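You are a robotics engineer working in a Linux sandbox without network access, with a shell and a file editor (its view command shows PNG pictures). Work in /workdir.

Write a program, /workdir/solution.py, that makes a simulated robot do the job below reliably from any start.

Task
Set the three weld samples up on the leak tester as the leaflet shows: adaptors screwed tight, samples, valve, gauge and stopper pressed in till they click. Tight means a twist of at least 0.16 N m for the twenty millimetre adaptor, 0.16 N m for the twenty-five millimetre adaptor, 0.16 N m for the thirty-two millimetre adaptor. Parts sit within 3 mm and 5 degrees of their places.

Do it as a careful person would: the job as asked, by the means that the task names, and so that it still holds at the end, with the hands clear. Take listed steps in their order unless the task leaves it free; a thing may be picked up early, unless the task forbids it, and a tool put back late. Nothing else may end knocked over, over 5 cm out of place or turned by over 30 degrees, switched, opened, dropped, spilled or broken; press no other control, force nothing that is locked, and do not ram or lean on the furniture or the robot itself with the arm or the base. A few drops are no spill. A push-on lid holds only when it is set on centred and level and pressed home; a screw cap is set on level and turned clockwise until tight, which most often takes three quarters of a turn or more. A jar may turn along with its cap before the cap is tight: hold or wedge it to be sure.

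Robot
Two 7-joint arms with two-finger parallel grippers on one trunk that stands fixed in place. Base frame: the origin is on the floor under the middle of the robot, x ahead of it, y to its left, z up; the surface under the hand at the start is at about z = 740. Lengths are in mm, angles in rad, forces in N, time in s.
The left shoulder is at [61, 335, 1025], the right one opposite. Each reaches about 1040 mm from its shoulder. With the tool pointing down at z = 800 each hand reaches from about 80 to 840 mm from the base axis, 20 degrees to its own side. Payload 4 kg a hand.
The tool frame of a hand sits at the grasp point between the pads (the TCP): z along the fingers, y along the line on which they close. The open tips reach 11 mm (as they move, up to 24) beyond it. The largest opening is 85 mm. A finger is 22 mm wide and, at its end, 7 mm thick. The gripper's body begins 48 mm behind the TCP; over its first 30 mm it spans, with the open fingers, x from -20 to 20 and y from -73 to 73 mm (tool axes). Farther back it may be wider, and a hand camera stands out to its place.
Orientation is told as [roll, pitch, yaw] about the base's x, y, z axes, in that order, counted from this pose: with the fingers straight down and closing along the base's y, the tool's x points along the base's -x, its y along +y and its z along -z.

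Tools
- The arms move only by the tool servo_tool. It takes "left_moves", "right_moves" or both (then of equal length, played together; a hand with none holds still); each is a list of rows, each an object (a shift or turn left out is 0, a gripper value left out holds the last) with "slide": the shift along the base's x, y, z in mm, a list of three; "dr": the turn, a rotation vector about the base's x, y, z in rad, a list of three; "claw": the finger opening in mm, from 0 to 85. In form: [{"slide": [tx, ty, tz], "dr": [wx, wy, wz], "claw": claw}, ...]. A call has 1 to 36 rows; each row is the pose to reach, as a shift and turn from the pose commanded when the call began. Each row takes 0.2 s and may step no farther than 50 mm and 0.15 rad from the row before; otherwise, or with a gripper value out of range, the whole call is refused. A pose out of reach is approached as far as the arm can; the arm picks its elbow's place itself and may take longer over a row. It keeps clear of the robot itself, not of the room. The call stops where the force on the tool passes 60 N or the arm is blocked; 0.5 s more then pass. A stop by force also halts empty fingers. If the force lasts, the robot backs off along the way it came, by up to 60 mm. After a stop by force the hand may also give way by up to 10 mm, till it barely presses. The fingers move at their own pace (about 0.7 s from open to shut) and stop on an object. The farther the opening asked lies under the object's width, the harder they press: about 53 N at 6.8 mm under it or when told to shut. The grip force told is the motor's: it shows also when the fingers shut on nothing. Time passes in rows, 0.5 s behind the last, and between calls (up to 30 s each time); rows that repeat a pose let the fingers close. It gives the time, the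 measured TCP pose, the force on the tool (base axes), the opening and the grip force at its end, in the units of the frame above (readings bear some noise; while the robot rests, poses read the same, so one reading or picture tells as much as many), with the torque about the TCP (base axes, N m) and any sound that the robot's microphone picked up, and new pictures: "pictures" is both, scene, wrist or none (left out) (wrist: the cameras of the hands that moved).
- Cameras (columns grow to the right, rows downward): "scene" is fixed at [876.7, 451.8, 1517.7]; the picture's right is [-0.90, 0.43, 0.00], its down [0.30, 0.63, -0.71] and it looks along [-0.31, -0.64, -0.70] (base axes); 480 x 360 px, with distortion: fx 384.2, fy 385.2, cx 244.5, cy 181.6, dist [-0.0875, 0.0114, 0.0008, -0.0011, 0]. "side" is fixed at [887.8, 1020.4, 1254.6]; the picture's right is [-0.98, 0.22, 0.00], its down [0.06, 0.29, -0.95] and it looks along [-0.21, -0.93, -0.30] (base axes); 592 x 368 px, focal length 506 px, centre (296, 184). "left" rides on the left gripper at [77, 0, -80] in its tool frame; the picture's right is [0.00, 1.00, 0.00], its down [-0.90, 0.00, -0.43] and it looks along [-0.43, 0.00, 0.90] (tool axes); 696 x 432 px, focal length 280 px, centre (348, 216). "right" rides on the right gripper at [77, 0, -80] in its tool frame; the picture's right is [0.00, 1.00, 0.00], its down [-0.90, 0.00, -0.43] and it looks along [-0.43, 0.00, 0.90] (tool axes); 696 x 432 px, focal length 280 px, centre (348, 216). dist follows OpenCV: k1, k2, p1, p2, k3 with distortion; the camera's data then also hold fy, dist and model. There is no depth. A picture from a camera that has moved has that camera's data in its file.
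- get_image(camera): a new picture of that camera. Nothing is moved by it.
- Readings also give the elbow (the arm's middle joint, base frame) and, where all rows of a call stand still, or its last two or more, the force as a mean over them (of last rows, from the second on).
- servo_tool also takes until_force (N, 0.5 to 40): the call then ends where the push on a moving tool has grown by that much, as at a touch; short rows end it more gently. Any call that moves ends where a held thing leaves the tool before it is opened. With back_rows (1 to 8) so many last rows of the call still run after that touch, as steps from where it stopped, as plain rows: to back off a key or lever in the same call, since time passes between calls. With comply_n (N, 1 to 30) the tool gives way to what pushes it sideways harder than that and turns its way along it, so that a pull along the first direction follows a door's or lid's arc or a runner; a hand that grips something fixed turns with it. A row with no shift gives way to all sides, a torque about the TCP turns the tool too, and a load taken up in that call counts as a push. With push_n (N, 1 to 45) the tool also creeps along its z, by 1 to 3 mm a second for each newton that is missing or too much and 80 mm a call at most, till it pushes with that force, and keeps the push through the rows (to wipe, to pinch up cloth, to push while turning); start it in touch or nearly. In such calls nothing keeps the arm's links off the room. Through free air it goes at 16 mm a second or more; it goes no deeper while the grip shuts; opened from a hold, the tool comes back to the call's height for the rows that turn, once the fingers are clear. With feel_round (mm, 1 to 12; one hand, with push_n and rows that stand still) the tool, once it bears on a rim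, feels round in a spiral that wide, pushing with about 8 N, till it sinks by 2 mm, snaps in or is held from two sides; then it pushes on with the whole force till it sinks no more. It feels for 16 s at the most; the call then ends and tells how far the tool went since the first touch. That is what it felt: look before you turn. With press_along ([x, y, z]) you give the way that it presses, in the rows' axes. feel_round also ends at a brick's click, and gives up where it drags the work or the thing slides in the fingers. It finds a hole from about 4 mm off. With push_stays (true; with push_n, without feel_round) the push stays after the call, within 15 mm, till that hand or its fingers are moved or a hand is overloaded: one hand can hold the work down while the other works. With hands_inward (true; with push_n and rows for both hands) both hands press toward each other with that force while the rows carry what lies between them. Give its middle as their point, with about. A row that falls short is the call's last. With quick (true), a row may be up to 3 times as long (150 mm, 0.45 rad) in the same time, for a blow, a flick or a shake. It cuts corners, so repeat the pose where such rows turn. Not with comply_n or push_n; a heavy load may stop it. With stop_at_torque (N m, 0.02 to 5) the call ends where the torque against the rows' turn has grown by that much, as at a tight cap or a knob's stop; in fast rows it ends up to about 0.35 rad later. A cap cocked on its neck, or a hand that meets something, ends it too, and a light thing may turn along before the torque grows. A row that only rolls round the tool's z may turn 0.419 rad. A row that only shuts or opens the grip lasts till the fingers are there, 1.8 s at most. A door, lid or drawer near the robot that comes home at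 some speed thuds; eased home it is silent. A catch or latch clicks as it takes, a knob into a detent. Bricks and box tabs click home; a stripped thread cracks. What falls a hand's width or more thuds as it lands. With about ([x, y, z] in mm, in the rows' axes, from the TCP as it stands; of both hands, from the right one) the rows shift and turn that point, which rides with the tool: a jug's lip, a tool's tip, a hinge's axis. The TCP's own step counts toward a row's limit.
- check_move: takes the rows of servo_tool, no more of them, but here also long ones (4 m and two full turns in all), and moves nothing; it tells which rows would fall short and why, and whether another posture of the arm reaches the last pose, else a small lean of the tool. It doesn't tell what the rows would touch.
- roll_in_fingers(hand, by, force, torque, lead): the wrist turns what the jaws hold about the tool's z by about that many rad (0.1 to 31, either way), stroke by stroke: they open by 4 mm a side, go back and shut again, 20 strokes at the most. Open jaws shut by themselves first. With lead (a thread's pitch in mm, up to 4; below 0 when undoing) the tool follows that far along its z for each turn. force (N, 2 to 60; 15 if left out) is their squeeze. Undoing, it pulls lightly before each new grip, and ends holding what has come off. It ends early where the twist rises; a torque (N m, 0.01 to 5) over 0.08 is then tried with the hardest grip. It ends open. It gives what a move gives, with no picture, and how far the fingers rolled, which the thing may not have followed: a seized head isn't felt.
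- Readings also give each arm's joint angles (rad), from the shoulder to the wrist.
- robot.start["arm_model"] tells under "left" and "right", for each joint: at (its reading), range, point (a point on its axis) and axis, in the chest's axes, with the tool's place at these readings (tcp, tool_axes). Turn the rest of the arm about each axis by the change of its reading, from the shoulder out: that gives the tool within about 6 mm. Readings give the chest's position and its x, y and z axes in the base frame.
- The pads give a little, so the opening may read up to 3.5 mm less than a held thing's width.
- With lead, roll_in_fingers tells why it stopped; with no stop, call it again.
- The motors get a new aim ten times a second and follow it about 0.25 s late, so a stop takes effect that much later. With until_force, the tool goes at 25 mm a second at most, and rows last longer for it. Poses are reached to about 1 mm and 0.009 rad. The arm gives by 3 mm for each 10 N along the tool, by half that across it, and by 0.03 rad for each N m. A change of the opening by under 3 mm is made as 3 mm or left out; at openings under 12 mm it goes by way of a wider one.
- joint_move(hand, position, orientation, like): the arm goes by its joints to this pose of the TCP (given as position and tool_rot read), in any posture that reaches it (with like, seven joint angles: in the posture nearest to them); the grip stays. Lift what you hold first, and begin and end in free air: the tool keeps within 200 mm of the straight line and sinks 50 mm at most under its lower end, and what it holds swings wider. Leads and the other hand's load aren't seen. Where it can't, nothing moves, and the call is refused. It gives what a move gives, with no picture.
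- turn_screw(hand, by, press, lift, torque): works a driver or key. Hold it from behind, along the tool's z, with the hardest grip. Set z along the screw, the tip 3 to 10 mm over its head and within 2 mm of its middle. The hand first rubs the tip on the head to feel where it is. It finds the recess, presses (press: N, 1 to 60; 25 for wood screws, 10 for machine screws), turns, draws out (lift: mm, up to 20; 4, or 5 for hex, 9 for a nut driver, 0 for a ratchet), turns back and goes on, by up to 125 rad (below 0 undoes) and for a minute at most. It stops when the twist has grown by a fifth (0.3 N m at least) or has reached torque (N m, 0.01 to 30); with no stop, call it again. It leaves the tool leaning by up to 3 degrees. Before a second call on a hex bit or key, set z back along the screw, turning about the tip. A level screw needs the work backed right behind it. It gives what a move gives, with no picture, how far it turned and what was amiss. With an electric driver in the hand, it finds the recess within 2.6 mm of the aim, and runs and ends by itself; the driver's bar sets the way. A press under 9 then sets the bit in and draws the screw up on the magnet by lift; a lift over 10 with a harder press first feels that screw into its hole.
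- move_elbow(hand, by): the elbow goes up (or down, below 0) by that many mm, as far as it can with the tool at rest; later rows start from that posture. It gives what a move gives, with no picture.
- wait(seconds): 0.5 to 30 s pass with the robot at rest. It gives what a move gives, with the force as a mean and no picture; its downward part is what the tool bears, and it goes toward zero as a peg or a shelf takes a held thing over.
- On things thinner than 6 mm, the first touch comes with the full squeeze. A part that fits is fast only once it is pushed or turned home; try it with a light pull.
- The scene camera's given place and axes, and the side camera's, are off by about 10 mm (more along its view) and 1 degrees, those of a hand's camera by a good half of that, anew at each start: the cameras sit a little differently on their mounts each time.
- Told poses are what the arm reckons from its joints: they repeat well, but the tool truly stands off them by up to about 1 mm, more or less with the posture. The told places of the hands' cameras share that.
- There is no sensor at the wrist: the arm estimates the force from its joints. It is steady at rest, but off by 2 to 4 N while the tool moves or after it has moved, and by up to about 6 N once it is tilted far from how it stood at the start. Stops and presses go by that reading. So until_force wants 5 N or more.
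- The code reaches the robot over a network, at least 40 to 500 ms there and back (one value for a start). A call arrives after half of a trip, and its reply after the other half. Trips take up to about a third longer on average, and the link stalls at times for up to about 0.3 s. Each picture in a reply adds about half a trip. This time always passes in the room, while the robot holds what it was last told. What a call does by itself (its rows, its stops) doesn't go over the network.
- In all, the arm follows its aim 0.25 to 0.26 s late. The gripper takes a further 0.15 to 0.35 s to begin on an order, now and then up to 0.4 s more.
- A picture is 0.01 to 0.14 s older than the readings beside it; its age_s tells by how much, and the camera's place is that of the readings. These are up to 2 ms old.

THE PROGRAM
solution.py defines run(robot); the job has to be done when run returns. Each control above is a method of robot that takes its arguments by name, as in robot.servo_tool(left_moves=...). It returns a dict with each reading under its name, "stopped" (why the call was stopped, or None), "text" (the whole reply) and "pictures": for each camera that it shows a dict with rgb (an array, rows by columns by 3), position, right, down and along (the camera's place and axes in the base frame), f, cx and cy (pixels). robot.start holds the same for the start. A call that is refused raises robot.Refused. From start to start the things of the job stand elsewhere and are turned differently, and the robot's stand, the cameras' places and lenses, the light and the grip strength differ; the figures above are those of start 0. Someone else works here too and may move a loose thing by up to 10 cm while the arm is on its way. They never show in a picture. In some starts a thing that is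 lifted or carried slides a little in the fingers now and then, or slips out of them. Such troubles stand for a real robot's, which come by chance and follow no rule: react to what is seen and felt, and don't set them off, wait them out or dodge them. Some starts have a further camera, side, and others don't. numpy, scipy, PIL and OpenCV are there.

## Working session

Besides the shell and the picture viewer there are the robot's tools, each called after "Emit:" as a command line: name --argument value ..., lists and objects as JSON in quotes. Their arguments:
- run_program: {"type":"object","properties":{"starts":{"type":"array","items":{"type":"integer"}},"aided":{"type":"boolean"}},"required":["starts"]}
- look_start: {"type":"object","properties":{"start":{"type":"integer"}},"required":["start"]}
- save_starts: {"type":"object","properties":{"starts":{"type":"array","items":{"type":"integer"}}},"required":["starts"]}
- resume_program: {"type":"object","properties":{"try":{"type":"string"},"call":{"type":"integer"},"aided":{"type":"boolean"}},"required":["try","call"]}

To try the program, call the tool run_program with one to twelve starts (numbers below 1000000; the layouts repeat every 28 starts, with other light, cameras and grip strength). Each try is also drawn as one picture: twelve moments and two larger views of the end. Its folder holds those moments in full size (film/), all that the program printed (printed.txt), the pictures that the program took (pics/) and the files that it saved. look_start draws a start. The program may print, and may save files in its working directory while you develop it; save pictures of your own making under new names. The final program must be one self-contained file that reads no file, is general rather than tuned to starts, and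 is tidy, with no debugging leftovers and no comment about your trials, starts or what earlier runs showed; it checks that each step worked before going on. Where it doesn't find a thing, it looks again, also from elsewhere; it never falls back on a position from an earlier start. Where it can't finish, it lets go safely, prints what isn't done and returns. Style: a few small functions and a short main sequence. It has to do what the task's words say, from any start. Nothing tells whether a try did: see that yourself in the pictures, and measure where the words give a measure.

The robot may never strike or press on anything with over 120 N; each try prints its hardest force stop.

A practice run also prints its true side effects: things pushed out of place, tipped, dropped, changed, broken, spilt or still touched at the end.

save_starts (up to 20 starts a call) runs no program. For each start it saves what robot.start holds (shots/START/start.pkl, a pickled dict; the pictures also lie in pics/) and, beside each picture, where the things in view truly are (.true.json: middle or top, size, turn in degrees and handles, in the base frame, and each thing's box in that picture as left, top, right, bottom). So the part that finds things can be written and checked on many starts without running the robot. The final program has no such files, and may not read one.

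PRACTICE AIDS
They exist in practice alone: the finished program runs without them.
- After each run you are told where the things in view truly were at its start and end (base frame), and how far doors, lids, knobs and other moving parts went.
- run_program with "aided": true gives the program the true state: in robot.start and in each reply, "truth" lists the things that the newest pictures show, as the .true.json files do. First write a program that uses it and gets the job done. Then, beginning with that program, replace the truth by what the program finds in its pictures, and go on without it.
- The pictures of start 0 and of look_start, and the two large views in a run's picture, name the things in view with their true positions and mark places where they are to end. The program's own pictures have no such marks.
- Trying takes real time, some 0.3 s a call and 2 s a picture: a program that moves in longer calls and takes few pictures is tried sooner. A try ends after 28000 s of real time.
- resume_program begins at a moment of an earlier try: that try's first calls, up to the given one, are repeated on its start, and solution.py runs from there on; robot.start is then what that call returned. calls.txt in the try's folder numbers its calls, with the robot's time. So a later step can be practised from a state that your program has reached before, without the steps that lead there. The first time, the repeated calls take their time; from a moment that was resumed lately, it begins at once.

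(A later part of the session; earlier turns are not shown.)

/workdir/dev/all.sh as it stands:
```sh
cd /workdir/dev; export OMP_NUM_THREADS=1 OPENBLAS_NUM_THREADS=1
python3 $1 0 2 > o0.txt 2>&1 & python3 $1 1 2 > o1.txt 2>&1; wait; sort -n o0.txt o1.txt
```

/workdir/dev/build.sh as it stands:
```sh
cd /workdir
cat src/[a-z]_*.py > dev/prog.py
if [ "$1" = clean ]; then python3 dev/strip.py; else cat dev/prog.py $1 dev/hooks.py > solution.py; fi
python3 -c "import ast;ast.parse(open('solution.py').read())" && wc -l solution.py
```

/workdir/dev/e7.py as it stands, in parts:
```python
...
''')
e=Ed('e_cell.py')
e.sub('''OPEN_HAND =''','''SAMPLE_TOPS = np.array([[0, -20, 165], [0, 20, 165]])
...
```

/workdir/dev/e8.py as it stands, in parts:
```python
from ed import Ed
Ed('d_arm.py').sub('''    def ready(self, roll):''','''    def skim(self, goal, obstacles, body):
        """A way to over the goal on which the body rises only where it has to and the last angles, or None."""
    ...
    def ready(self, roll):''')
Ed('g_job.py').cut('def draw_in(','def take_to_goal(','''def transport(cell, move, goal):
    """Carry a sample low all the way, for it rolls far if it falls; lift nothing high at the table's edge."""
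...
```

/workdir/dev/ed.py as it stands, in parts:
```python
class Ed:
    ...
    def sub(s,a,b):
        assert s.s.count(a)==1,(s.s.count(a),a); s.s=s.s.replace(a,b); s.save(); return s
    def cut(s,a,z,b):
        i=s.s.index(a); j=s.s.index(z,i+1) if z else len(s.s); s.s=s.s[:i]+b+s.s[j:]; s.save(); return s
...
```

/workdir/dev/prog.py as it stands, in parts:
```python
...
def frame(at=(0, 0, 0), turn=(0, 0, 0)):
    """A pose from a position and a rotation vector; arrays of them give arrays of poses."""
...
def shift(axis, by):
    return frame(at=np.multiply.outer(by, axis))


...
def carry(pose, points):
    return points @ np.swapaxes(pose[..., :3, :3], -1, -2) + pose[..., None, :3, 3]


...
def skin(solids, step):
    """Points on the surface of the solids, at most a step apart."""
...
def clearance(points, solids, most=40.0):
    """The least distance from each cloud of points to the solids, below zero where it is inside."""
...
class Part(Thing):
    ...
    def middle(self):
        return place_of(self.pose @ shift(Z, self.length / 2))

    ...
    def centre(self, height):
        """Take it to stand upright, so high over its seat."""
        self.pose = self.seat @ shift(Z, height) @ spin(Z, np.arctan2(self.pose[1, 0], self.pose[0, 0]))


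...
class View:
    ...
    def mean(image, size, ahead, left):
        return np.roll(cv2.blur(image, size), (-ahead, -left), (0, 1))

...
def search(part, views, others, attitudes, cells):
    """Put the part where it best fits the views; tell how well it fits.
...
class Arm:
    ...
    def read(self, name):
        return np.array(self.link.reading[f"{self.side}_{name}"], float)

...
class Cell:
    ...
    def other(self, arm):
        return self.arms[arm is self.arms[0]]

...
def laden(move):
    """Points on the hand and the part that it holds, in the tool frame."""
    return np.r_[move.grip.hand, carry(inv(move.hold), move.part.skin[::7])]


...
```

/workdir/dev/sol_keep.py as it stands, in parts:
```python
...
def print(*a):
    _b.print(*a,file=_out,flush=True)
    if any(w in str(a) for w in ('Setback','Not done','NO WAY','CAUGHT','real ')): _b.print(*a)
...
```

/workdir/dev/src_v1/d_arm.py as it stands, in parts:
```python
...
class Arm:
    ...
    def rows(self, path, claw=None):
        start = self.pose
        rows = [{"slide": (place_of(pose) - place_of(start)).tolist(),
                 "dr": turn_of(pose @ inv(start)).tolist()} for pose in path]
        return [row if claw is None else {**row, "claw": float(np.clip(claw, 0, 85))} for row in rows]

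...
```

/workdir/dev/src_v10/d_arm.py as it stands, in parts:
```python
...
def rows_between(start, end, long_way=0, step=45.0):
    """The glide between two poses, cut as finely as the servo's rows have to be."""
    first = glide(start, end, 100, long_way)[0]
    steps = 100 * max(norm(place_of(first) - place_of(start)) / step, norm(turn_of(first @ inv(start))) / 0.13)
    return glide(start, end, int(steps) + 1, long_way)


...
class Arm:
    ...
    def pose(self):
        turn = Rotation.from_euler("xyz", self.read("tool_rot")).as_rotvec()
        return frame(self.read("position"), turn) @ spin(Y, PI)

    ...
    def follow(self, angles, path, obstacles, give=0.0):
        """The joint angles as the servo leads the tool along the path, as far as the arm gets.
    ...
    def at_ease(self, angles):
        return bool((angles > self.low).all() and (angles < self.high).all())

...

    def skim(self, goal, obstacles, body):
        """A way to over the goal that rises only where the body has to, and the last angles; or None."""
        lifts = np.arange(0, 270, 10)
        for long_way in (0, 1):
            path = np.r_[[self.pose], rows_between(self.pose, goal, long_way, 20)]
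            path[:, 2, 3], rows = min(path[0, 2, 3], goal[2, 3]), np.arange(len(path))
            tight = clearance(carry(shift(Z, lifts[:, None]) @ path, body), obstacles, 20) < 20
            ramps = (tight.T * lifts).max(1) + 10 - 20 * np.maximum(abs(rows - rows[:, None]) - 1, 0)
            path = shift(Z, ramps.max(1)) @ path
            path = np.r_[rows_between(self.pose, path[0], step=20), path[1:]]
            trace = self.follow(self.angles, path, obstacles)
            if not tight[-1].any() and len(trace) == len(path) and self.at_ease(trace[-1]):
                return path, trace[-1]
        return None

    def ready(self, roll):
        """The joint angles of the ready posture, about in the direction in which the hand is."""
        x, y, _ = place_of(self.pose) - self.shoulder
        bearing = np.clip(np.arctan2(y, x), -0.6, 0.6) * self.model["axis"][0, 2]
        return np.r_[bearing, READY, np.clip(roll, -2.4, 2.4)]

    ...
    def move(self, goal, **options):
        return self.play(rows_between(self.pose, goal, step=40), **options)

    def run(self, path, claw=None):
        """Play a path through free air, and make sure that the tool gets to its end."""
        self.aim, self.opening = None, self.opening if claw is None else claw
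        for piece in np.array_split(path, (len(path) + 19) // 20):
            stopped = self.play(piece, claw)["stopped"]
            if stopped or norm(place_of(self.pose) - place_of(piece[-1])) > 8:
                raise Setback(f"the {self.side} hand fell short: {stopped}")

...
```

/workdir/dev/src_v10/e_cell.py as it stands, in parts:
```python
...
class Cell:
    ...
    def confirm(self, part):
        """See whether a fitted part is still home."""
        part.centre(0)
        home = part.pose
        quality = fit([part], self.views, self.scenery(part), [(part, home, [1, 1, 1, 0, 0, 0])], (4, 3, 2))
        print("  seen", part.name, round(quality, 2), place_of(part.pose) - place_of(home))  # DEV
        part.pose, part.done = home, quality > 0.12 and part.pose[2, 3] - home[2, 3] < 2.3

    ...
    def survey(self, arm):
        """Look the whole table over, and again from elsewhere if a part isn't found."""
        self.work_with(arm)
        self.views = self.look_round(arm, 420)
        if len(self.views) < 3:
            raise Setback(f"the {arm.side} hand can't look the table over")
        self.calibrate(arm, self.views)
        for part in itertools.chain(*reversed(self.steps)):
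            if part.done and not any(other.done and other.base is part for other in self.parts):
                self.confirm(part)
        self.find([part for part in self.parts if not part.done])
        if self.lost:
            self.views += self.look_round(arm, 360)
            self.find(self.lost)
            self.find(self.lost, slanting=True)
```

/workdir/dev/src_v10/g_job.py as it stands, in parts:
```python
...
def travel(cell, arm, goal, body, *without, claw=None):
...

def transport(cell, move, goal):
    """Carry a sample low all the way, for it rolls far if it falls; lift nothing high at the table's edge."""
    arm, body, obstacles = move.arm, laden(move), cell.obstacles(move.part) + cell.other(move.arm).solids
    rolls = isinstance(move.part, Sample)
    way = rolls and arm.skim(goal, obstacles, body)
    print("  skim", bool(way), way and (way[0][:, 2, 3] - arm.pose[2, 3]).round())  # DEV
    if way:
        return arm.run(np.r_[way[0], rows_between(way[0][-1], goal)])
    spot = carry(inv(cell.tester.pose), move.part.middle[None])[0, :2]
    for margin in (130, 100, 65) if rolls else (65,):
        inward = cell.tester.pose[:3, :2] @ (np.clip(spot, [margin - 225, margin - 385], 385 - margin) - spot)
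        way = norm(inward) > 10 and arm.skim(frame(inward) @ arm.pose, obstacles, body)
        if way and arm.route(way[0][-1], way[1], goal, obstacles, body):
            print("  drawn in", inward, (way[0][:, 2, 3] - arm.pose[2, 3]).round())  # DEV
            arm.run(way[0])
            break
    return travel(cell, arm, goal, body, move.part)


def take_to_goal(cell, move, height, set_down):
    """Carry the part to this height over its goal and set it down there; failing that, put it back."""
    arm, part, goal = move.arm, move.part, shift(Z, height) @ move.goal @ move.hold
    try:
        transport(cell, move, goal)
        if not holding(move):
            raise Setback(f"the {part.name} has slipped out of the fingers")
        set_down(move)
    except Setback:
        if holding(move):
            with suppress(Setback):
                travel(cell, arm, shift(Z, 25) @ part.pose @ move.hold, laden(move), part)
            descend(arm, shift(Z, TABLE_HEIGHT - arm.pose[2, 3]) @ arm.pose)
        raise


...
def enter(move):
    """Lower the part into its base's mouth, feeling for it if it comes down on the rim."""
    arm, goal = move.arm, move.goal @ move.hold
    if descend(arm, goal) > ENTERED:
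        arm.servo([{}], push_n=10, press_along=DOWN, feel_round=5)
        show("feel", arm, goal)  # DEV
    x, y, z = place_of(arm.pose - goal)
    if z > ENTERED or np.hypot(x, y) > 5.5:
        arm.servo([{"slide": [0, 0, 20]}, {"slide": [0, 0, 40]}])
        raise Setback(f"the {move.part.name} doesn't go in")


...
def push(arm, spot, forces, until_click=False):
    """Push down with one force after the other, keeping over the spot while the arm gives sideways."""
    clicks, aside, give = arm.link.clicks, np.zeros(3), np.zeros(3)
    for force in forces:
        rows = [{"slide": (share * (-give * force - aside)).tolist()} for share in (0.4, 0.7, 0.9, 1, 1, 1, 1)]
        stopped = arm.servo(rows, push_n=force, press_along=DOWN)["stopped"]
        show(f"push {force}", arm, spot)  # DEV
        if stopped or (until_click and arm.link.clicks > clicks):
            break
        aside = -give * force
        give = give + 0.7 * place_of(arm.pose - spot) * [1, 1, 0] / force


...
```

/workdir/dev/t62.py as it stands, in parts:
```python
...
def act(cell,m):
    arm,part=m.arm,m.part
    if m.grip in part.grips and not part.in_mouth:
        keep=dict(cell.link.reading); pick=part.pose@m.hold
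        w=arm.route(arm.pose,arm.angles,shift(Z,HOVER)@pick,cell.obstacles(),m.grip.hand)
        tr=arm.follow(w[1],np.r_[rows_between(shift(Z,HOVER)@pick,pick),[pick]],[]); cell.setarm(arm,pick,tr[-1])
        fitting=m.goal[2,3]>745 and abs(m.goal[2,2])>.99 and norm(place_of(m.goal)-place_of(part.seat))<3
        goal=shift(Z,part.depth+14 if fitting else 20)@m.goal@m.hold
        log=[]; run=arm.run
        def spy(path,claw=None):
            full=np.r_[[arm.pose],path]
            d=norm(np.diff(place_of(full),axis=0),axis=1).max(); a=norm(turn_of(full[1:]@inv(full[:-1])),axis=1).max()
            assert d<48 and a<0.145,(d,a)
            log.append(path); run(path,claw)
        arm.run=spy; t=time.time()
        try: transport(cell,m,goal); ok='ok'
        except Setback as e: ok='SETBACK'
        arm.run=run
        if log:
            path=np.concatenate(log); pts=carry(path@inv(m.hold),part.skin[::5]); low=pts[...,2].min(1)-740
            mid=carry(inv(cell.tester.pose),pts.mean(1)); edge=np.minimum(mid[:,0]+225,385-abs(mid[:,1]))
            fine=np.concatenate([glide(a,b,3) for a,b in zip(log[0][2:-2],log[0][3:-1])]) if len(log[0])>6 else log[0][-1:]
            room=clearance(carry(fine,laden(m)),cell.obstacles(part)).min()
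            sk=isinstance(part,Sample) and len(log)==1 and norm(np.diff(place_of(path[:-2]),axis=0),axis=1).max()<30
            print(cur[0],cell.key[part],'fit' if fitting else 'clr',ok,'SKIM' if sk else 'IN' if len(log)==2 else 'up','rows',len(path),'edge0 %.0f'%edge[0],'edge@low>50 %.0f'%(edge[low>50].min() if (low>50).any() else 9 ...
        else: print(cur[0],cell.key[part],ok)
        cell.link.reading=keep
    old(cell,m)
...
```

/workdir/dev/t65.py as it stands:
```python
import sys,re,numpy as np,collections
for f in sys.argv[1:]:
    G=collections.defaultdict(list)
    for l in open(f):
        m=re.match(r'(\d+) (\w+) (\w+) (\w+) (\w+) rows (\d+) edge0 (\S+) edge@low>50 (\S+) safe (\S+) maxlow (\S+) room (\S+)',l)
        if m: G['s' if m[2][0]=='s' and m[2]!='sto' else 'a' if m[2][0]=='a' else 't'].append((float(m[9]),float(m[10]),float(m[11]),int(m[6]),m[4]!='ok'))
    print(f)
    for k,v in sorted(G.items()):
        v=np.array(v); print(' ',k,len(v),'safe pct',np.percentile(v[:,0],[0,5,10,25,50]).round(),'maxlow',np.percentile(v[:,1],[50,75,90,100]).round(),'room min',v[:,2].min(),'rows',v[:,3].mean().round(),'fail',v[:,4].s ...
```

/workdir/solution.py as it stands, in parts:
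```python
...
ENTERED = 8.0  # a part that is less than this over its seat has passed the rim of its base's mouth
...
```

```bash
cd /workdir/dev; cat > /tmp/e.py <<'E'
from ed import Ed
e=Ed('d_arm.py')
e.cut("    def skim(self, goal","    def ready(self",'''    def skims(self, via, goal, obstacles, body):
        """The slow ways by the via pose to the goal that rise only where the body has to."""
        lifts, start = np.arange(0, 350, 10), self.pose
        for long_way in (0, 1):
            path = np.r_[[start], rows_between(start, via, step=20), rows_between(via, goal, long_way, 20)]
            path[:, 2, 3], rows = min(start[2, 3], goal[2, 3]), np.arange(len(path))
            tight = clearance(carry(shift(Z, lifts[:, None]) @ path, body), obstacles, 20) < 20
            ramps = (tight.T * lifts).max(1) + 10 - 20 * np.maximum(abs(rows - rows[:, None]) - 1, 0)
            path = shift(Z, ramps.max(1)) @ path
            path = np.r_[rows_between(start, path[0], step=20), path[1:], rows_between(path[-1], goal)]
            trace = self.follow(self.angles, path, obstacles)
            if not tight[-1].any() and len(trace) == len(path) and self.at_ease(trace[-1]):
                yield path

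''')
e=Ed('g_job.py')
e.cut("def transport(cell","def take_to_goal",'''def exposure(cell, move, path):
    """How readily the part would end on the floor if it fell on this path: it is high, or near the edge."""
    points = carry(inv(cell.tester.pose) @ path @ inv(move.hold), move.part.skin[::15])
    u, v, _ = points.mean(1).T
    return np.exp((0.7 * points[..., 2].min(1) - np.minimum(u + 225, 385 - abs(v))) / 60).sum()


def transport(cell, move, goal):
    """Carry the part low and well over the table, or else by any free way."""
    arm, body, obstacles = move.arm, laden(move), cell.obstacles(move.part) + cell.other(move.arm).solids
    spot, ways = carry(inv(cell.tester.pose), move.part.middle[None])[0, :2], []
    for margin in (0, 65, 100, 135):
        inward = cell.tester.pose[:3, :2] @ (np.clip(spot, [margin - 225, margin - 385], 385 - margin) - spot)
        if norm(inward) > 10 or not margin:
            ways += arm.skims(frame(inward) @ arm.pose, goal, obstacles, body)
    print("  skims", [round(exposure(cell, move, way), 1) for way in ways])  # DEV
    if ways:
        return arm.run(min(ways, key=lambda way: exposure(cell, move, way)))
    return travel(cell, arm, goal, body, move.part)


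''')
E
cat ed.py; python3 /tmp/e.py 2>&1 || PYTHONPATH=. python3 /tmp/e.py; cd ..; grep -n "def skims" -A16 src/d_arm.py | tail -5; grep -n "def ready" src/d_arm.py; grep -n "def take_to_goal" src/g_job.py
```

```text
class Ed:
    def __init__(s,p): s.p='/workdir/src/'+p; s.s=open(s.p).read()
    def sub(s,a,b):
        assert s.s.count(a)==1,(s.s.count(a),a); s.s=s.s.replace(a,b); s.save(); return s
    def cut(s,a,z,b):
        i=s.s.index(a); j=s.s.index(z,i+1) if z else len(s.s); s.s=s.s[:i]+b+s.s[j:]; s.save(); return s
    def save(s): open(s.p,'w').write(s.s)
Traceback (most recent call last):
  File "/tmp/e.py", line 1, in <module>
    from ed import Ed
ModuleNotFoundError: No module named 'ed'
156-                yield path
157-
158-    def ready(self, roll):
159-        """The joint angles of the ready posture, about in the direction in which the hand is."""
160-        x, y, _ = place_of(self.pose) - self.shoulder
158:    def ready(self, roll):
83:def take_to_goal(cell, move, height, set_down):
```

```bash
cd /workdir; cat > dev/devbuild.sh <<'E'
# dev build that leaves solution.py alone
cd /workdir; cp solution.py /tmp/keep_sol.py; sh dev/build.sh >/dev/null; cp /tmp/keep_sol.py solution.py
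E
sh dev/devbuild.sh; cd dev; sed -i "s/sk=isinstance(part,Sample) and len(log)==1/sk=len(log)==1/" t62.py; time sh all.sh t62.py > t62_a.txt; python3 t65.py t62_base.txt t62_a.txt; grep "^17 " t62_a.txt; grep -c SKIM t62_a.txt; grep " up " t62_a.txt
```

```text
t62_base.txt
  a 86 safe pct [-27.  -6.  -5.  16.  48.] maxlow [ 71. 100. 101. 131.] room min 15.0 rows 22.0 fail 0.0
  s 92 safe pct [-74. -15.   5.  36.  58.] maxlow [ 98. 165. 174. 222.] room min 10.0 rows 26.0 fail 0.0
  t 110 safe pct [-154. -137. -100.  -86.  -59.] maxlow [216. 221. 299. 305.] room min 15.0 rows 29.0 fail 0.0
t62_a.txt
  a 86 safe pct [17. 24. 30. 45. 81.] maxlow [ 70.  90.  90. 130.] room min 15.0 rows 23.0 fail 0.0
  s 92 safe pct [-74.  11.  23.  40.  58.] maxlow [ 98. 160. 174. 222.] room min 10.0 rows 27.0 fail 0.0
  t 110 safe pct [-99.   2.  19.  29.  42.] maxlow [167. 177. 232. 305.] room min 9.0 rows 27.0 fail 0.0
17 a20 fit ok SKIM rows 51 edge0 106 edge@low>50 160 safe 92 maxlow 70 room 21 0.4s
17 a25 fit ok SKIM rows 23 edge0 59 edge@low>50 141 safe 38 maxlow 70 room 23 0.6s
17 a32 fit ok SKIM rows 19 edge0 133 edge@low>50 153 safe 112 maxlow 70 room 23 0.2s
17 gau clr ok up rows 12 edge0 163 edge@low>50 75 safe 29 maxlow 66 room 24 0.2s
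17 gau fit ok SKIM rows 34 edge0 75 edge@low>50 133 safe 44 maxlow 178 room 21 0.8s
17 s20 fit ok SKIM rows 36 edge0 203 edge@low>50 203 safe 147 maxlow 97 room 20 0.1s
17 s25 fit ok SKIM rows 24 edge0 59 edge@low>50 59 safe 8 maxlow 105 room 19 1.2s
17 s32 fit ok SKIM rows 23 edge0 277 edge@low>50 225 safe 137 maxlow 179 room 18 0.3s
17 sto fit ok SKIM rows 19 edge0 58 edge@low>50 162 safe 30 maxlow 160 room 22 0.6s
17 val clr ok SKIM rows 29 edge0 71 edge@low>50 78 safe 39 maxlow 59 room 21 0.8s
17 val fit ok SKIM rows 21 edge0 76 edge@low>50 129 safe 55 maxlow 159 room 24 0.5s
282
4 val fit ok up rows 45 edge0 146 edge@low>50 146 safe -62 maxlow 305 room 40 0.4s
12 gau fit ok up rows 27 edge0 110 edge@low>50 110 safe -44 maxlow 220 room 40 0.6s
13 gau fit ok up rows 26 edge0 55 edge@low>50 55 safe -99 maxlow 220 room 40 0.9s
17 gau clr ok up rows 12 edge0 163 edge@low>50 75 safe 29 maxlow 66 room 24 0.2s
20 s25 fit ok up rows 22 edge0 42 edge@low>50 42 safe -74 maxlow 166 room 40 1.6s
27 s32 fit ok up rows 33 edge0 120 edge@low>50 120 safe -34 maxlow 222 room 40 0.8s
real	3m12.509s
user	5m50.100s
sys	0m11.548s
```

```bash
cd /workdir/dev; awk '{for(i=1;i<=NF;i++) if($i=="room" && $(i+1)<16) print}' t62_a.txt; awk '{for(i=1;i<=NF;i++) if($i=="safe" && $(i+1)<5) print}' t62_a.txt; cat t18.py | head -50
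```

```text
2 gau fit ok SKIM rows 43 edge0 159 edge@low>50 159 safe 53 maxlow 175 room 11 0.3s
4 s32 fit ok SKIM rows 28 edge0 153 edge@low>50 153 safe 53 maxlow 172 room 10 0.3s
6 sto fit ok SKIM rows 19 edge0 302 edge@low>50 225 safe 113 maxlow 160 room 15 0.2s
9 a25 fit ok SKIM rows 29 edge0 232 edge@low>50 225 safe 148 maxlow 110 room 15 0.2s
9 s20 fit ok SKIM rows 45 edge0 274 edge@low>50 225 safe 126 maxlow 173 room 13 0.2s
13 val fit ok SKIM rows 23 edge0 126 edge@low>50 126 safe 2 maxlow 214 room 15 0.5s
14 val fit ok SKIM rows 21 edge0 115 edge@low>50 115 safe 66 maxlow 160 room 12 0.3s
15 gau fit ok SKIM rows 24 edge0 270 edge@low>50 225 safe 102 maxlow 175 room 9 0.3s
15 s25 clr ok SKIM rows 32 edge0 126 edge@low>50 94 safe -14 maxlow 200 room 12 0.3s
18 sto fit ok SKIM rows 28 edge0 264 edge@low>50 225 safe 113 maxlow 168 room 14 0.2s
19 s25 fit ok SKIM rows 43 edge0 142 edge@low>50 142 safe 44 maxlow 142 room 10 0.3s
24 s20 clr ok SKIM rows 13 edge0 168 edge@low>50 153 safe 101 maxlow 70 room 15 0.2s
24 val fit ok SKIM rows 32 edge0 287 edge@low>50 225 safe 113 maxlow 201 room 13 0.2s
25 sto fit ok SKIM rows 47 edge0 296 edge@low>50 225 safe 113 maxlow 168 room 10 0.3s
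27 sto fit ok SKIM rows 26 edge0 297 edge@low>50 225 safe 113 maxlow 160 room 10 0.2s
4 val fit ok up rows 45 edge0 146 edge@low>50 146 safe -62 maxlow 305 room 40 0.4s
9 val clr ok SKIM rows 29 edge0 44 edge@low>50 44 safe 2 maxlow 60 room 18 1.3s
10 val fit ok SKIM rows 41 edge0 71 edge@low>50 71 safe -8 maxlow 235 room 20 1.0s
12 gau fit ok up rows 27 edge0 110 edge@low>50 110 safe -44 maxlow 220 room 40 0.6s
13 gau fit ok up rows 26 edge0 55 edge@low>50 55 safe -99 maxlow 220 room 40 0.9s
13 val fit ok SKIM rows 23 edge0 126 edge@low>50 126 safe 2 maxlow 214 room 15 0.5s
15 s25 clr ok SKIM rows 32 edge0 126 edge@low>50 94 safe -14 maxlow 200 room 12 0.3s
16 val fit ok SKIM rows 25 edge0 57 edge@low>50 57 safe -24 maxlow 195 room 19 0.7s
20 s25 fit ok up rows 22 edge0 42 edge@low>50 42 safe -74 maxlow 166 room 40 1.6s
27 s32 fit ok up rows 33 edge0 120 edge@low>50 120 safe -34 maxlow 222 room 40 0.8s
from bed import *
import warnings; warnings.simplefilter("ignore")
P.print=lambda *a:None
for s in ([int(x) for x in sys.argv[1].split(',') if x] if ',' in sys.argv[1] else range(28)[int(sys.argv[1])::2]):
    cell=bed(s); out=f'{s:2d}'; t=time.time()
    def survey(arm): arm.calibrated=True
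    cell.survey=survey; ww=cell.work_with
    def work_with(arm):
        global out
        if arm is cell.arm: return
        try: ww(arm)
        except Setback:
            out+=f' NOPARK{cell.arm.angles}'; sg=np.sign(cell.arm.shoulder[1]); cell.setarm(cell.arm,frame([270,1.3*cell.arm.shoulder[1],1090],PI*Y),np.array([-.18*sg,-.19,.22*sg,1.88,0,1.45,1.5])); cell.parked=cell.arm; cell.arm=arm
        out+=' |'
    cell.work_with=work_with
    def fit_part(cell,m):
        global out; out+=' '+desc(cell,m); act(cell,m); m.part.done=isinstance(m.part,Adaptor); m.part.ready=not isinstance(m.part,Gauge) or m.goal[:3,0]@cell.tester.pose[:3,0]<-0.99
    def clear_part(cell,m):
        global out; out+=' CLR-'+desc(cell,m); act(cell,m)
    def drag_part(cell,m):
        global out; p=m.part; way=place_of(m.goal)-place_of(p.pose); home=p.pose
        out+=' DRAG-'+desc(cell,m)+str((way@cell.tester.pose[:3,:2]).round().astype(int)); act(cell,m)
        ac=unit(np.cross(home[:3,2],Z))*(abs(home[2,2])<.7 and not isinstance(p,Gauge)); p.pose=frame(0.85*(way-ac*(way@ac)/2))@home
    def press_part(cell,m):
        global out; out+=" P%s%.0f"%(m.arm.side[0],np.degrees(np.arccos(min(1,-(m.goal@m.hold)[2,2])))); act(cell,m); m.part.done=True
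    P.fit_part,P.clear_part,P.drag_part,P.press_part=fit_part,clear_part,drag_part,press_part
    for step in cell.steps:
        try:
            if step is cell.steps[1]: make_room(cell); out+=' ;'
            do_step(cell,step)
        except Setback as e:
            todo=[p for p in step if not p.done]; out+=' STUCK:'+','.join(cell.key[p] for p in todo)
            pickle.dump(([p.pose for p in cell.parts],cell.link.reading,cell.arm.side),open(f'cells/stuck{s}.pkl','wb'))
            for p in todo: p.pose=p.seat; p.done=True
    print(out,f'{(time.time()-t):.0f}s',flush=True)
```

```bash
cd /workdir/dev; cat > /tmp/e.py <<'E'
from ed import Ed
e=Ed('e_cell.py')
e.sub('''        part.centre(0)
        home = part.pose
''','''        home = part.pose
''')
e.sub('''        for part in itertools.chain(*reversed(self.steps)):
            if part.done and not any(other.done and other.base is part for other in self.parts):
                self.confirm(part)
''','''        fitted = [part for step in self.steps for part in step if part.done]
        for part in fitted:
            part.centre(0)
        for part in reversed(fitted):
            if not any(other.done and other.base is part for other in self.parts):
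                self.confirm(part)
''')
Ed('g_job.py').sub("np.hypot(x, y) > 5.5","np.hypot(x, y) > 7.5")
E
PYTHONPATH=. python3 /tmp/e.py; cd ..; grep -h "  feel " runs/0[2-4]*/dev.txt | awk '{gsub(/[\[\]]/," "); print sqrt($3*$3+$4*$4), $5}' | sort -n | awk '{printf "(%.1f %.1f) ",$1,$2}'; sed -n 226,250p runs/040_start3003/dev.txt | cut -c1-130;  sed -n 203,227p runs/040_start3003/dev.txt | cut -c1-130
```

```text
(0.2 2.0) (0.4 4.0) (0.4 1.2) (0.5 0.7) (0.5 3.2) (0.8 1.5) (0.9 3.9) (1.0 8.9) (1.0 2.1) (1.0 1.7) (1.1 1.1) (1.1 1.3) (1.2 1.7) (1.2 2.1) (1.3 3.1) (1.4 -0.3) (1.4 1.9) (1.4 -1.0) (1.5 1.9) (1.5 0.4) (1.6 1.0) (1.6 3.4) (1.7 -1.2) (1.7 0.7) (1.7 3.2) (1.7 -0.9) (1.7 0.6) (1.7 6.5) (1.9 3.3) (2.0 0.7) (2.0 2.1) (2.1 -0.2) (2.1 -0.3) (2.2 6.2) (2.2 2.7) (2.2 1.2) (2.3 -3.4) (2.3 0.6) (2.3 1.7) (2.3 0.9) (2.3 -0.5) (2.4 0.1) (2.4 -0.5) (2.5 0.7) (2.5 2.0) (2.6 2.4) (2.7 1.0) (2.7 2.3) (2.8 0.7) (2.8 0.7) (2.9 0.1) (2.9 1.4) (3.0 1.9) (3.1 -1.1) (3.1 0.6) (3.4 0.9) (3.4 -0.2) (3.5 0.7) (3.5 0.7) (3.5 -1.0) (3.5 3.1) (3.6 2.3) (3.6 -1.4) (3.6 6.2) (3.8 4.0) (3.8 2.6) (3.9 1.0) (4.1 0.9) (4.1 1.8) (4.2 6.3) (4.2 3.2) (4.3 3.0) (4.5 3.0) (4.5 4.0) (4.7 0.5) (4.8 0.1) (4.8 1.4) (5.0 0.0) (5.2 4.6) (5.4 1.4) (5.4 2.2) (5.5 2.0) (6.3 5.6) (6.3 4.9) (6.4 18.1) (6.5 5.3) (7.1 7.6) (7.5 4.7) (8.4 16.6) (10.2 12.2) (10.5 14.1)   push 38 1410.3 [  1.76  -4.55 -51.19] F [-8.9  2.8 32.8] T 0.17 gap 18.3 4.7  
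  push 45 1412.5 [  3.16   0.45 -53.89] F [-11.6   3.9  45. ] T 0.18 gap 20.0 9.6  
Setback at 1414 s: the valve doesn't click
calibrated left 8 0.54
  seen gauge 0.21 [ 2.22  1.09 -0.48]
  seen 32 mm sample 0.43 [ 0.01 -0.75 -0.2 ]
  seen 20 mm sample 0.46 [ 0.79 -1.08  0.71]
  found valve 0.4 [769.63   1.74 754.88]
  found stopper 0.41 [417.41 -17.26 760.08]
1487 fit_part stopper left 30 1.1 [8. 8.]
  again 0.35 0.7 1.0
  descend 1502.7 [-0.28  0.43 -0.22] F [-0.7  0.2  2.9] T 0.18 gap 38.3 0.1  
  skim False False
  descend 1512.6 [ 0.13 -0.1   0.84] F [0.6 2.2 3.8] T 0.04 gap 31.9 46.6 (left hand): the force on the too 
  push 9 1514.8 [ 0.33 -0.2   0.74] F [-0.2  2.7  8.2] T 0.03 gap 31.9 46.4  
  push 16 1517.0 [ 0.53 -0.2   0.44] F [-1.8  3.9 15.5] T 0.04 gap 31.9 46.9  
  push 2 1519.2 [ 0.33 -0.1   1.44] F [0.4 1.4 1.6] T 0.0 gap 31.9 46.6  
  seated 1519.2 [ 0.33 -0.1   1.44] F [0.4 1.4 1.6] T 0.0 gap 31.9 46.6  
1526 press_part stopper left 19.0 0.1 [9. 9.]
  descend 1532.6 [0.39 0.62 0.31] F [-0.5  2.1  1.6] T 0.08 gap 19.1 0.1  
  push 10 1534.8 [0.79 0.72 0.11] F [-0.9  2.6  9.9] T 0.04 gap 19.1 0.2  
  push 17 1537.0 [0.79 0.42 0.01] F [-2.3  4.4 17. ] T 0.03 gap 19.7 0.8  
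  push 24 1539.2 [ 1.09  0.12 -0.59] F [-1.3  5.5 24.3] T 0.02 gap 19.7 1.9  
  push 31 1541.4 [ 0.29  0.62 -1.09] F [-2.5  6.7 30.5] T 0.13 gap 20.0 3.6  snap
Setback at 1548 s: found no way to take the valve
1323 press_part gauge right 0 0.4 [17. 17.]
  descend 1333.2 [ 0.12  0.38 -0.7 ] F [ 1.6 -0.7  0.3] T 0.06 gap 0.0 44.7  
  push 10 1335.5 [ 0.52  0.88 -2.3 ] F [ 0.4 -2.5  9.2] T 0.02 gap 0.0 44.6  
  push 17 1337.6 [ 0.72  1.08 -2.4 ] F [-0.6 -2.1 17. ] T 0.01 gap 0.0 45.1  
  push 24 1339.8 [ 0.62  0.68 -2.5 ] F [-0.9 -1.3 24. ] T 0.04 gap 0.0 47.7  
  push 31 1342.0 [ 0.32  0.68 -2.7 ] F [-1.3 -1.6 30.9] T 0.13 gap 0.0 47.5  
  push 38 1344.2 [-0.28  0.48 -3.5 ] F [-2.6 -0.5 37.7] T 0.06 gap 0.0 47.7  snap
1351 fit_part valve right 30 2.8 [ 1. 90.]
  again 0.51 2.9 1.0
  descend 1358.8 [-0.66 -0.09 -0.89] F [ 0.8 -1.   1. ] T 0.12 gap 38.0 0.1  
  skim False False
  descend 1369.1 [ 0.23 -0.07  6.86] F [-2.4 -3.2  2.8] T 0.61 gap 29.9 45.1 (right hand): the force on the to 
  descend 1370.5 [ 0.43 -0.07  6.86] F [-3.3 -3.   2.9] T 0.61 gap 29.9 44.9 (right hand): the force on the to 
  push 9 1372.7 [ 0.33 -0.07  6.86] F [-3.5 -3.5  8. ] T 0.52 gap 29.9 45.3  
  push 16 1374.8 [ 0.33 -0.17  6.56] F [-3.6 -4.8 15.1] T 0.57 gap 29.9 44.7  
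  push 2 1377.0 [-0.27 -0.07  7.36] F [-1.6 -2.6  0.8] T 0.56 gap 29.9 45.3  
  seated 1377.0 [-0.27 -0.07  7.36] F [-1.6 -2.6  0.8] T 0.56 gap 29.9 45.3  
1390 press_part valve left 19.0 0.4 [17. 17.]
  descend 1399.3 [ 0.16  0.05 -0.69] F [-0.2  0.6  2.5] T -0.04 gap 19.1 0.1  
  push 10 1401.4 [ -0.34  -0.55 -16.89] F [-1.  -0.2  1.8] T 0.28 gap 19.1 0.0  
  push 17 1403.7 [  0.06   0.75 -47.89] F [-0.5  0.7  4.6] T 0.25 gap 19.1 0.2  
  push 24 1405.9 [  0.26   0.65 -48.39] F [-8.8  4.8 23.6] T 0.2 gap 19.7 2.7  
  push 31 1408.1 [  0.26   0.45 -48.59] F [-11.7   6.8  31.5] T 0.15 gap 20.0 4.5  
  push 38 1410.3 [  1.76  -4.55 -51.19] F [-8.9  2.8 32.8] T 0.17 gap 18.3 4.7  
  push 45 1412.5 [  3.16   0.45 -53.89] F [-11.6   3.9  45. ] T 0.18 gap 20.0 9.6  
```

```bash
cd /workdir/dev; cat > t66.py <<'E'
import glob,re
rows=[]
for f in sorted(glob.glob('/workdir/runs/0[34]*/dev.txt')+glob.glob('/workdir/runs/02[5-9]*/dev.txt')):
    Ls=open(f).read().split('\n'); cur=None
    for i,l in enumerate(Ls):
        m=re.match(r'\d+ fit_part (.*?) (left|right) (\d+) \S+ \[\s*(\d+)\.\s+(\d+)\.',l)
        if m: cur=m
        m=re.match(r'  seated \S+ \[(.*?)\]',l)
        if m and cur:
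            z=float(m[1].split()[2]); 
            first=[float(re.search(r'\[(.*?)\]',x)[1].split()[2]) for x in Ls[i-6:i] if re.match('  (descend|feel)',x)]
            nxt=[]
            for x in Ls[i+1:i+40]:
                if x.startswith('Setback'): nxt.append(x[x.index(':')+2:]); break
                if 'snap' in x or 'click' in x: nxt.append('click'); break
                if re.match(r'\d+ (fit|clear)_part',x): nxt.append('next'); break
            rows.append((z,first[-1] if first else None,cur[1],cur[3],cur[5],nxt[:1],f[14:27]))
rows.sort(key=lambda r:-r[0])
for r in rows[:45]: print(*r)
print(len(rows)); print([r for r in rows[45:] if r[5] and r[5][0] not in('click','next')])
E
python3 t66.py
```

```text
7.89 2.99 32 mm sample 41 60 ['click'] 033_start2029
7.36 6.86 valve 30 90 ["the valve doesn't click"] 040_start3003
7.03 3.53 20 mm sample 29 90 ['click'] 033_start2029
6.56 2.96 20 mm sample 29 75 ['click'] 026_start47/d
5.97 1.97 25 mm sample 34 75 ['click'] 040_start3026
5.73 5.73 stopper 30 0 ['click'] 040_start3019
5.27 3.07 stopper 30 16 ['click'] 025_start30/d
5.13 5.13 25 mm sample 34 90 ['click'] 026_start35/d
5.06 2.06 25 mm sample 34 60 ['click'] 033_start2026
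4.99 4.99 stopper 30 16 ['click'] 026_start49/d
4.99 6.39 valve 30 60 ['click'] 030_start58/d
4.72 3.82 25 mm sample 34 75 ['click'] 033_start2024
4.71 2.31 20 mm sample 29 90 ['click'] 033_start2021
4.65 7.75 valve 30 90 ['click'] 026_start35/d
4.6 3.6 32 mm sample 41 50 ['click'] 030_start55/d
4.59 4.49 25 mm sample 34 90 ['click'] 033_start2039
4.41 7.61 valve 30 75 ['click'] 040_start3014
4.27 7.47 valve 30 75 ['click'] 040_start3025
4.23 3.63 25 mm sample 34 75 ['click'] 025_start36/d
4.23 5.43 valve 30 60 ['click'] 026_start49/d
4.22 4.22 25 mm sample 34 30 ['click'] 025_start44/d
4.21 7.81 valve 30 60 ['click'] 030_start52/d
4.13 4.33 20 mm sample 29 75 ['click'] 040_start3015
4.1 3.9 25 mm sample 34 90 ['click'] 033_start1015
4.08 3.98 25 mm sample 34 75 ['click'] 030_start59/d
4.07 3.87 32 mm sample 41 30 ['click'] 025_start38/d
4.03 7.53 valve 30 90 ['click'] 033_start2024
4.01 2.91 20 mm sample 29 75 ['click'] 030_start140/
4.0 7.1 valve 30 60 ['click'] 026_start33/d
3.97 7.67 valve 30 75 ['click'] 025_start41/d
3.9 3.9 32 mm sample 41 40 ['click'] 026_start39/d
3.87 5.37 valve 30 50 ['click'] 025_start44/d
3.87 7.17 valve 30 60 ['click'] 040_start3024
3.85 6.75 valve 30 90 ['click'] 025_start36/d
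3.84 6.84 valve 30 60 ['click'] 030_start112/
3.6 7.4 valve 30 90 ['click'] 026_start32/d
3.52 3.42 32 mm sample 41 50 ['click'] 030_start59/d
3.5 4.0 25 mm sample 34 75 ['click'] 030_start140/
3.49 3.49 32 mm sample 41 50 ['click'] 030_start54/d
3.43 2.33 25 mm sample 34 90 ['click'] 026_start47/d
3.43 1.33 20 mm sample 29 60 ['click'] 033_start2026
3.43 2.73 25 mm sample 34 90 ['click'] 033_start2036
3.42 6.22 valve 30 75 ['click'] 025_start30/d
3.42 6.42 valve 30 90 ['click'] 033_start1015
3.41 3.51 32 mm sample 41 40 ['click'] 025_start37/d
340
[(1.7, 1.7, '20 mm sample', '29', '60', ["the 20 mm sample doesn't click"], '033_start1015'), (0.92, 0.82, '20 mm sample', '29', '60', ["the 20 mm sample doesn't click"], '026_start35/d'), (0.79, -0.01, 'stopper', '30', '8', ["the stopper doesn't click"], '026_start35/d'), (0.51, -0.99, 'stopper', '30', '0', ["the stopper doesn't click"], '026_start35/d'), (0.51, -0.39, 'stopper', '30', '0', ["the stopper doesn't click"], '026_start35/d'), (0.19, 0.29, 'stopper', '30', '8', ["the stopper doesn't click"], '026_start35/d'), (0.11, -0.39, 'stopper', '30', '0', ["the stopper doesn't click"], '026_start35/d'), (0.01, -0.39, 'stopper', '30', '0', ["the stopper doesn't click"], '026_start35/d'), (-0.01, -0.51, 'stopper', '30', '8', ["the stopper doesn't click"], '026_start35/d'), (-0.09, -0.39, 'stopper', '30', '0', ["the stopper doesn't click"], '026_start35/d'), (-0.09, -0.39, 'stopper', '30', '0', ["the stopper doesn't click"], '026_start35/d'), (-0.11, -0.71, 'stopper', '30', '8', ["the stopper doesn't click"], '026_start35/d'), (-0.29, -0.29, 'stopper', '30', '0', ["the stopper doesn't click"], '026_start35/d'), (-0.49, -0.49, 'stopper', '30', '0', ["the stopper doesn't click"], '026_start35/d'), (-0.61, -0.41, 'stopper', '30',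 '8', ["the stopper doesn't click"], '026_start35/d'), (-0.89, -0.69, 'stopper', '30', '0', ["the stopper doesn't click"], '026_start35/d'), (-1.09, -0.99, 'stopper', '30', '0', ["the stopper doesn't click"], '026_start35/d'), (-1.09, -1.19, 'stopper', '30', '0', ["the stopper doesn't click"], '026_start35/d'), (-1.19, -0.89, 'stopper', '30', '0', ["the stopper doesn't click"], '026_start35/d'), (-1.29, -0.99, 'stopper', '30', '0', ["the stopper doesn't click"], '026_start35/d'), (-3.81, -1.21, 'stopper', '30', '8', ["the stopper doesn't click"], '026_start35/d'), (-3.81, -3.41, 'stopper', '30', '8', ["the stopper doesn't click"], '026_start35/d'), (-28.75, -0.45, '20 mm sample', '29', '90', ["the 20 mm sample doesn't click"], '026_start40/d')]
```

```bash
cd /workdir/dev; cat > /tmp/e.py <<'E'
from ed import Ed
Ed('g_job.py').sub("        if stopped or (until_click and arm.link.clicks > clicks):","        if stopped or spot[2, 3] - arm.pose[2, 3] > ENTERED or (until_click and arm.link.clicks > clicks):")
E
PYTHONPATH=. python3 /tmp/e.py; cd ..; sh dev/devbuild.sh; cd dev; sh all.sh t18.py > t18_v11.txt; grep -c STUCK t18_v11.txt; cat t59.py | head -40; cd ..; cp -r src dev/src_v11; sh dev/build.sh clean; python3 dev/lint.py; cp solution.py dev/clean_3.py; wc -l solution.py
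```

```text
0
"""fuzz: a part dropped somewhere; can the planner finish its step?"""
from bed import *
import warnings,traceback; warnings.simplefilter("ignore")
P.print=lambda *a:None
half=int(sys.argv[1]); rng=np.random.default_rng(half+int(os.environ.get('SEED',0))*2)
KS=os.environ.get('KS','s25,s32,s20').split(',')
T0=time.time()
while time.time()-T0<float(os.environ.get('T',500)):
    s=int(rng.integers(28)); cell=bed(s); key=KS[rng.integers(len(KS))]; part=cell.by[key]
    order='a25 a32 a20 s25 s32 s20 gau val sto'.split()
    for k in order[:order.index(key)]: p=cell.by[k]; p.pose=p.seat@spin(Z,turn_of(cell.tester.pose)[2]+PI); p.done=True
    for _ in range(500):
        u,v,h=rng.uniform(-130,115),rng.uniform(-200,200),rng.uniform(0,2*PI)
        rest=part.rests[2 if key[0]=='s' and key!='sto' or key in('gau','val') else rng.integers(3)]
        part.pose=cell.tester.pose@frame([u,v,0],h*Z)@rest
        if clearance(carry(part.pose,part.skin),cell.things(part)+cell.leaflet_room)>0.5: break
    start=part.pose
    out=''; t=time.time()
    def survey(arm): arm.calibrated=True
    cell.survey=survey; ww=cell.work_with
    def work_with(arm):
        global out
        if arm is cell.arm: return
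        try: ww(arm)
        except Setback:
            out+=f' NOPARK'; sg=np.sign(cell.arm.shoulder[1]); cell.setarm(cell.arm,frame([270,1.3*cell.arm.shoulder[1],1090],PI*Y),np.array([-.18*sg,-.19,.22*sg,1.88,0,1.45,1.5])); cell.parked=cell.arm; cell.arm=arm
        out+=' |'
    cell.work_with=work_with
    def fit_part(cell,m):
        global out; out+=' '+desc(cell,m); act(cell,m); m.part.done=True
    def clear_part(cell,m):
        global out; out+=' CLR-'+desc(cell,m); act(cell,m)
    def drag_part(cell,m):
        global out; p=m.part; way=place_of(m.goal)-place_of(p.pose); home=p.pose
        out+=' DRAG'+str((way@cell.tester.pose[:3,:2]).round().astype(int)); act(cell,m)
        ac=unit(np.cross(home[:3,2],Z))*(abs(home[2,2])<.7 and not isinstance(p,Gauge)); p.pose=frame(0.85*(way-ac*(way@ac)/2))@home
    P.fit_part,P.clear_part,P.drag_part=fit_part,clear_part,drag_part
    res='OK'
    try: do_step(cell,[part])
    except Setback as e: res='STUCK'
1538 solution.py
long find_edges 34
long fit 28
long guesses 30
long search 28
undefined set()
1538 solution.py
```

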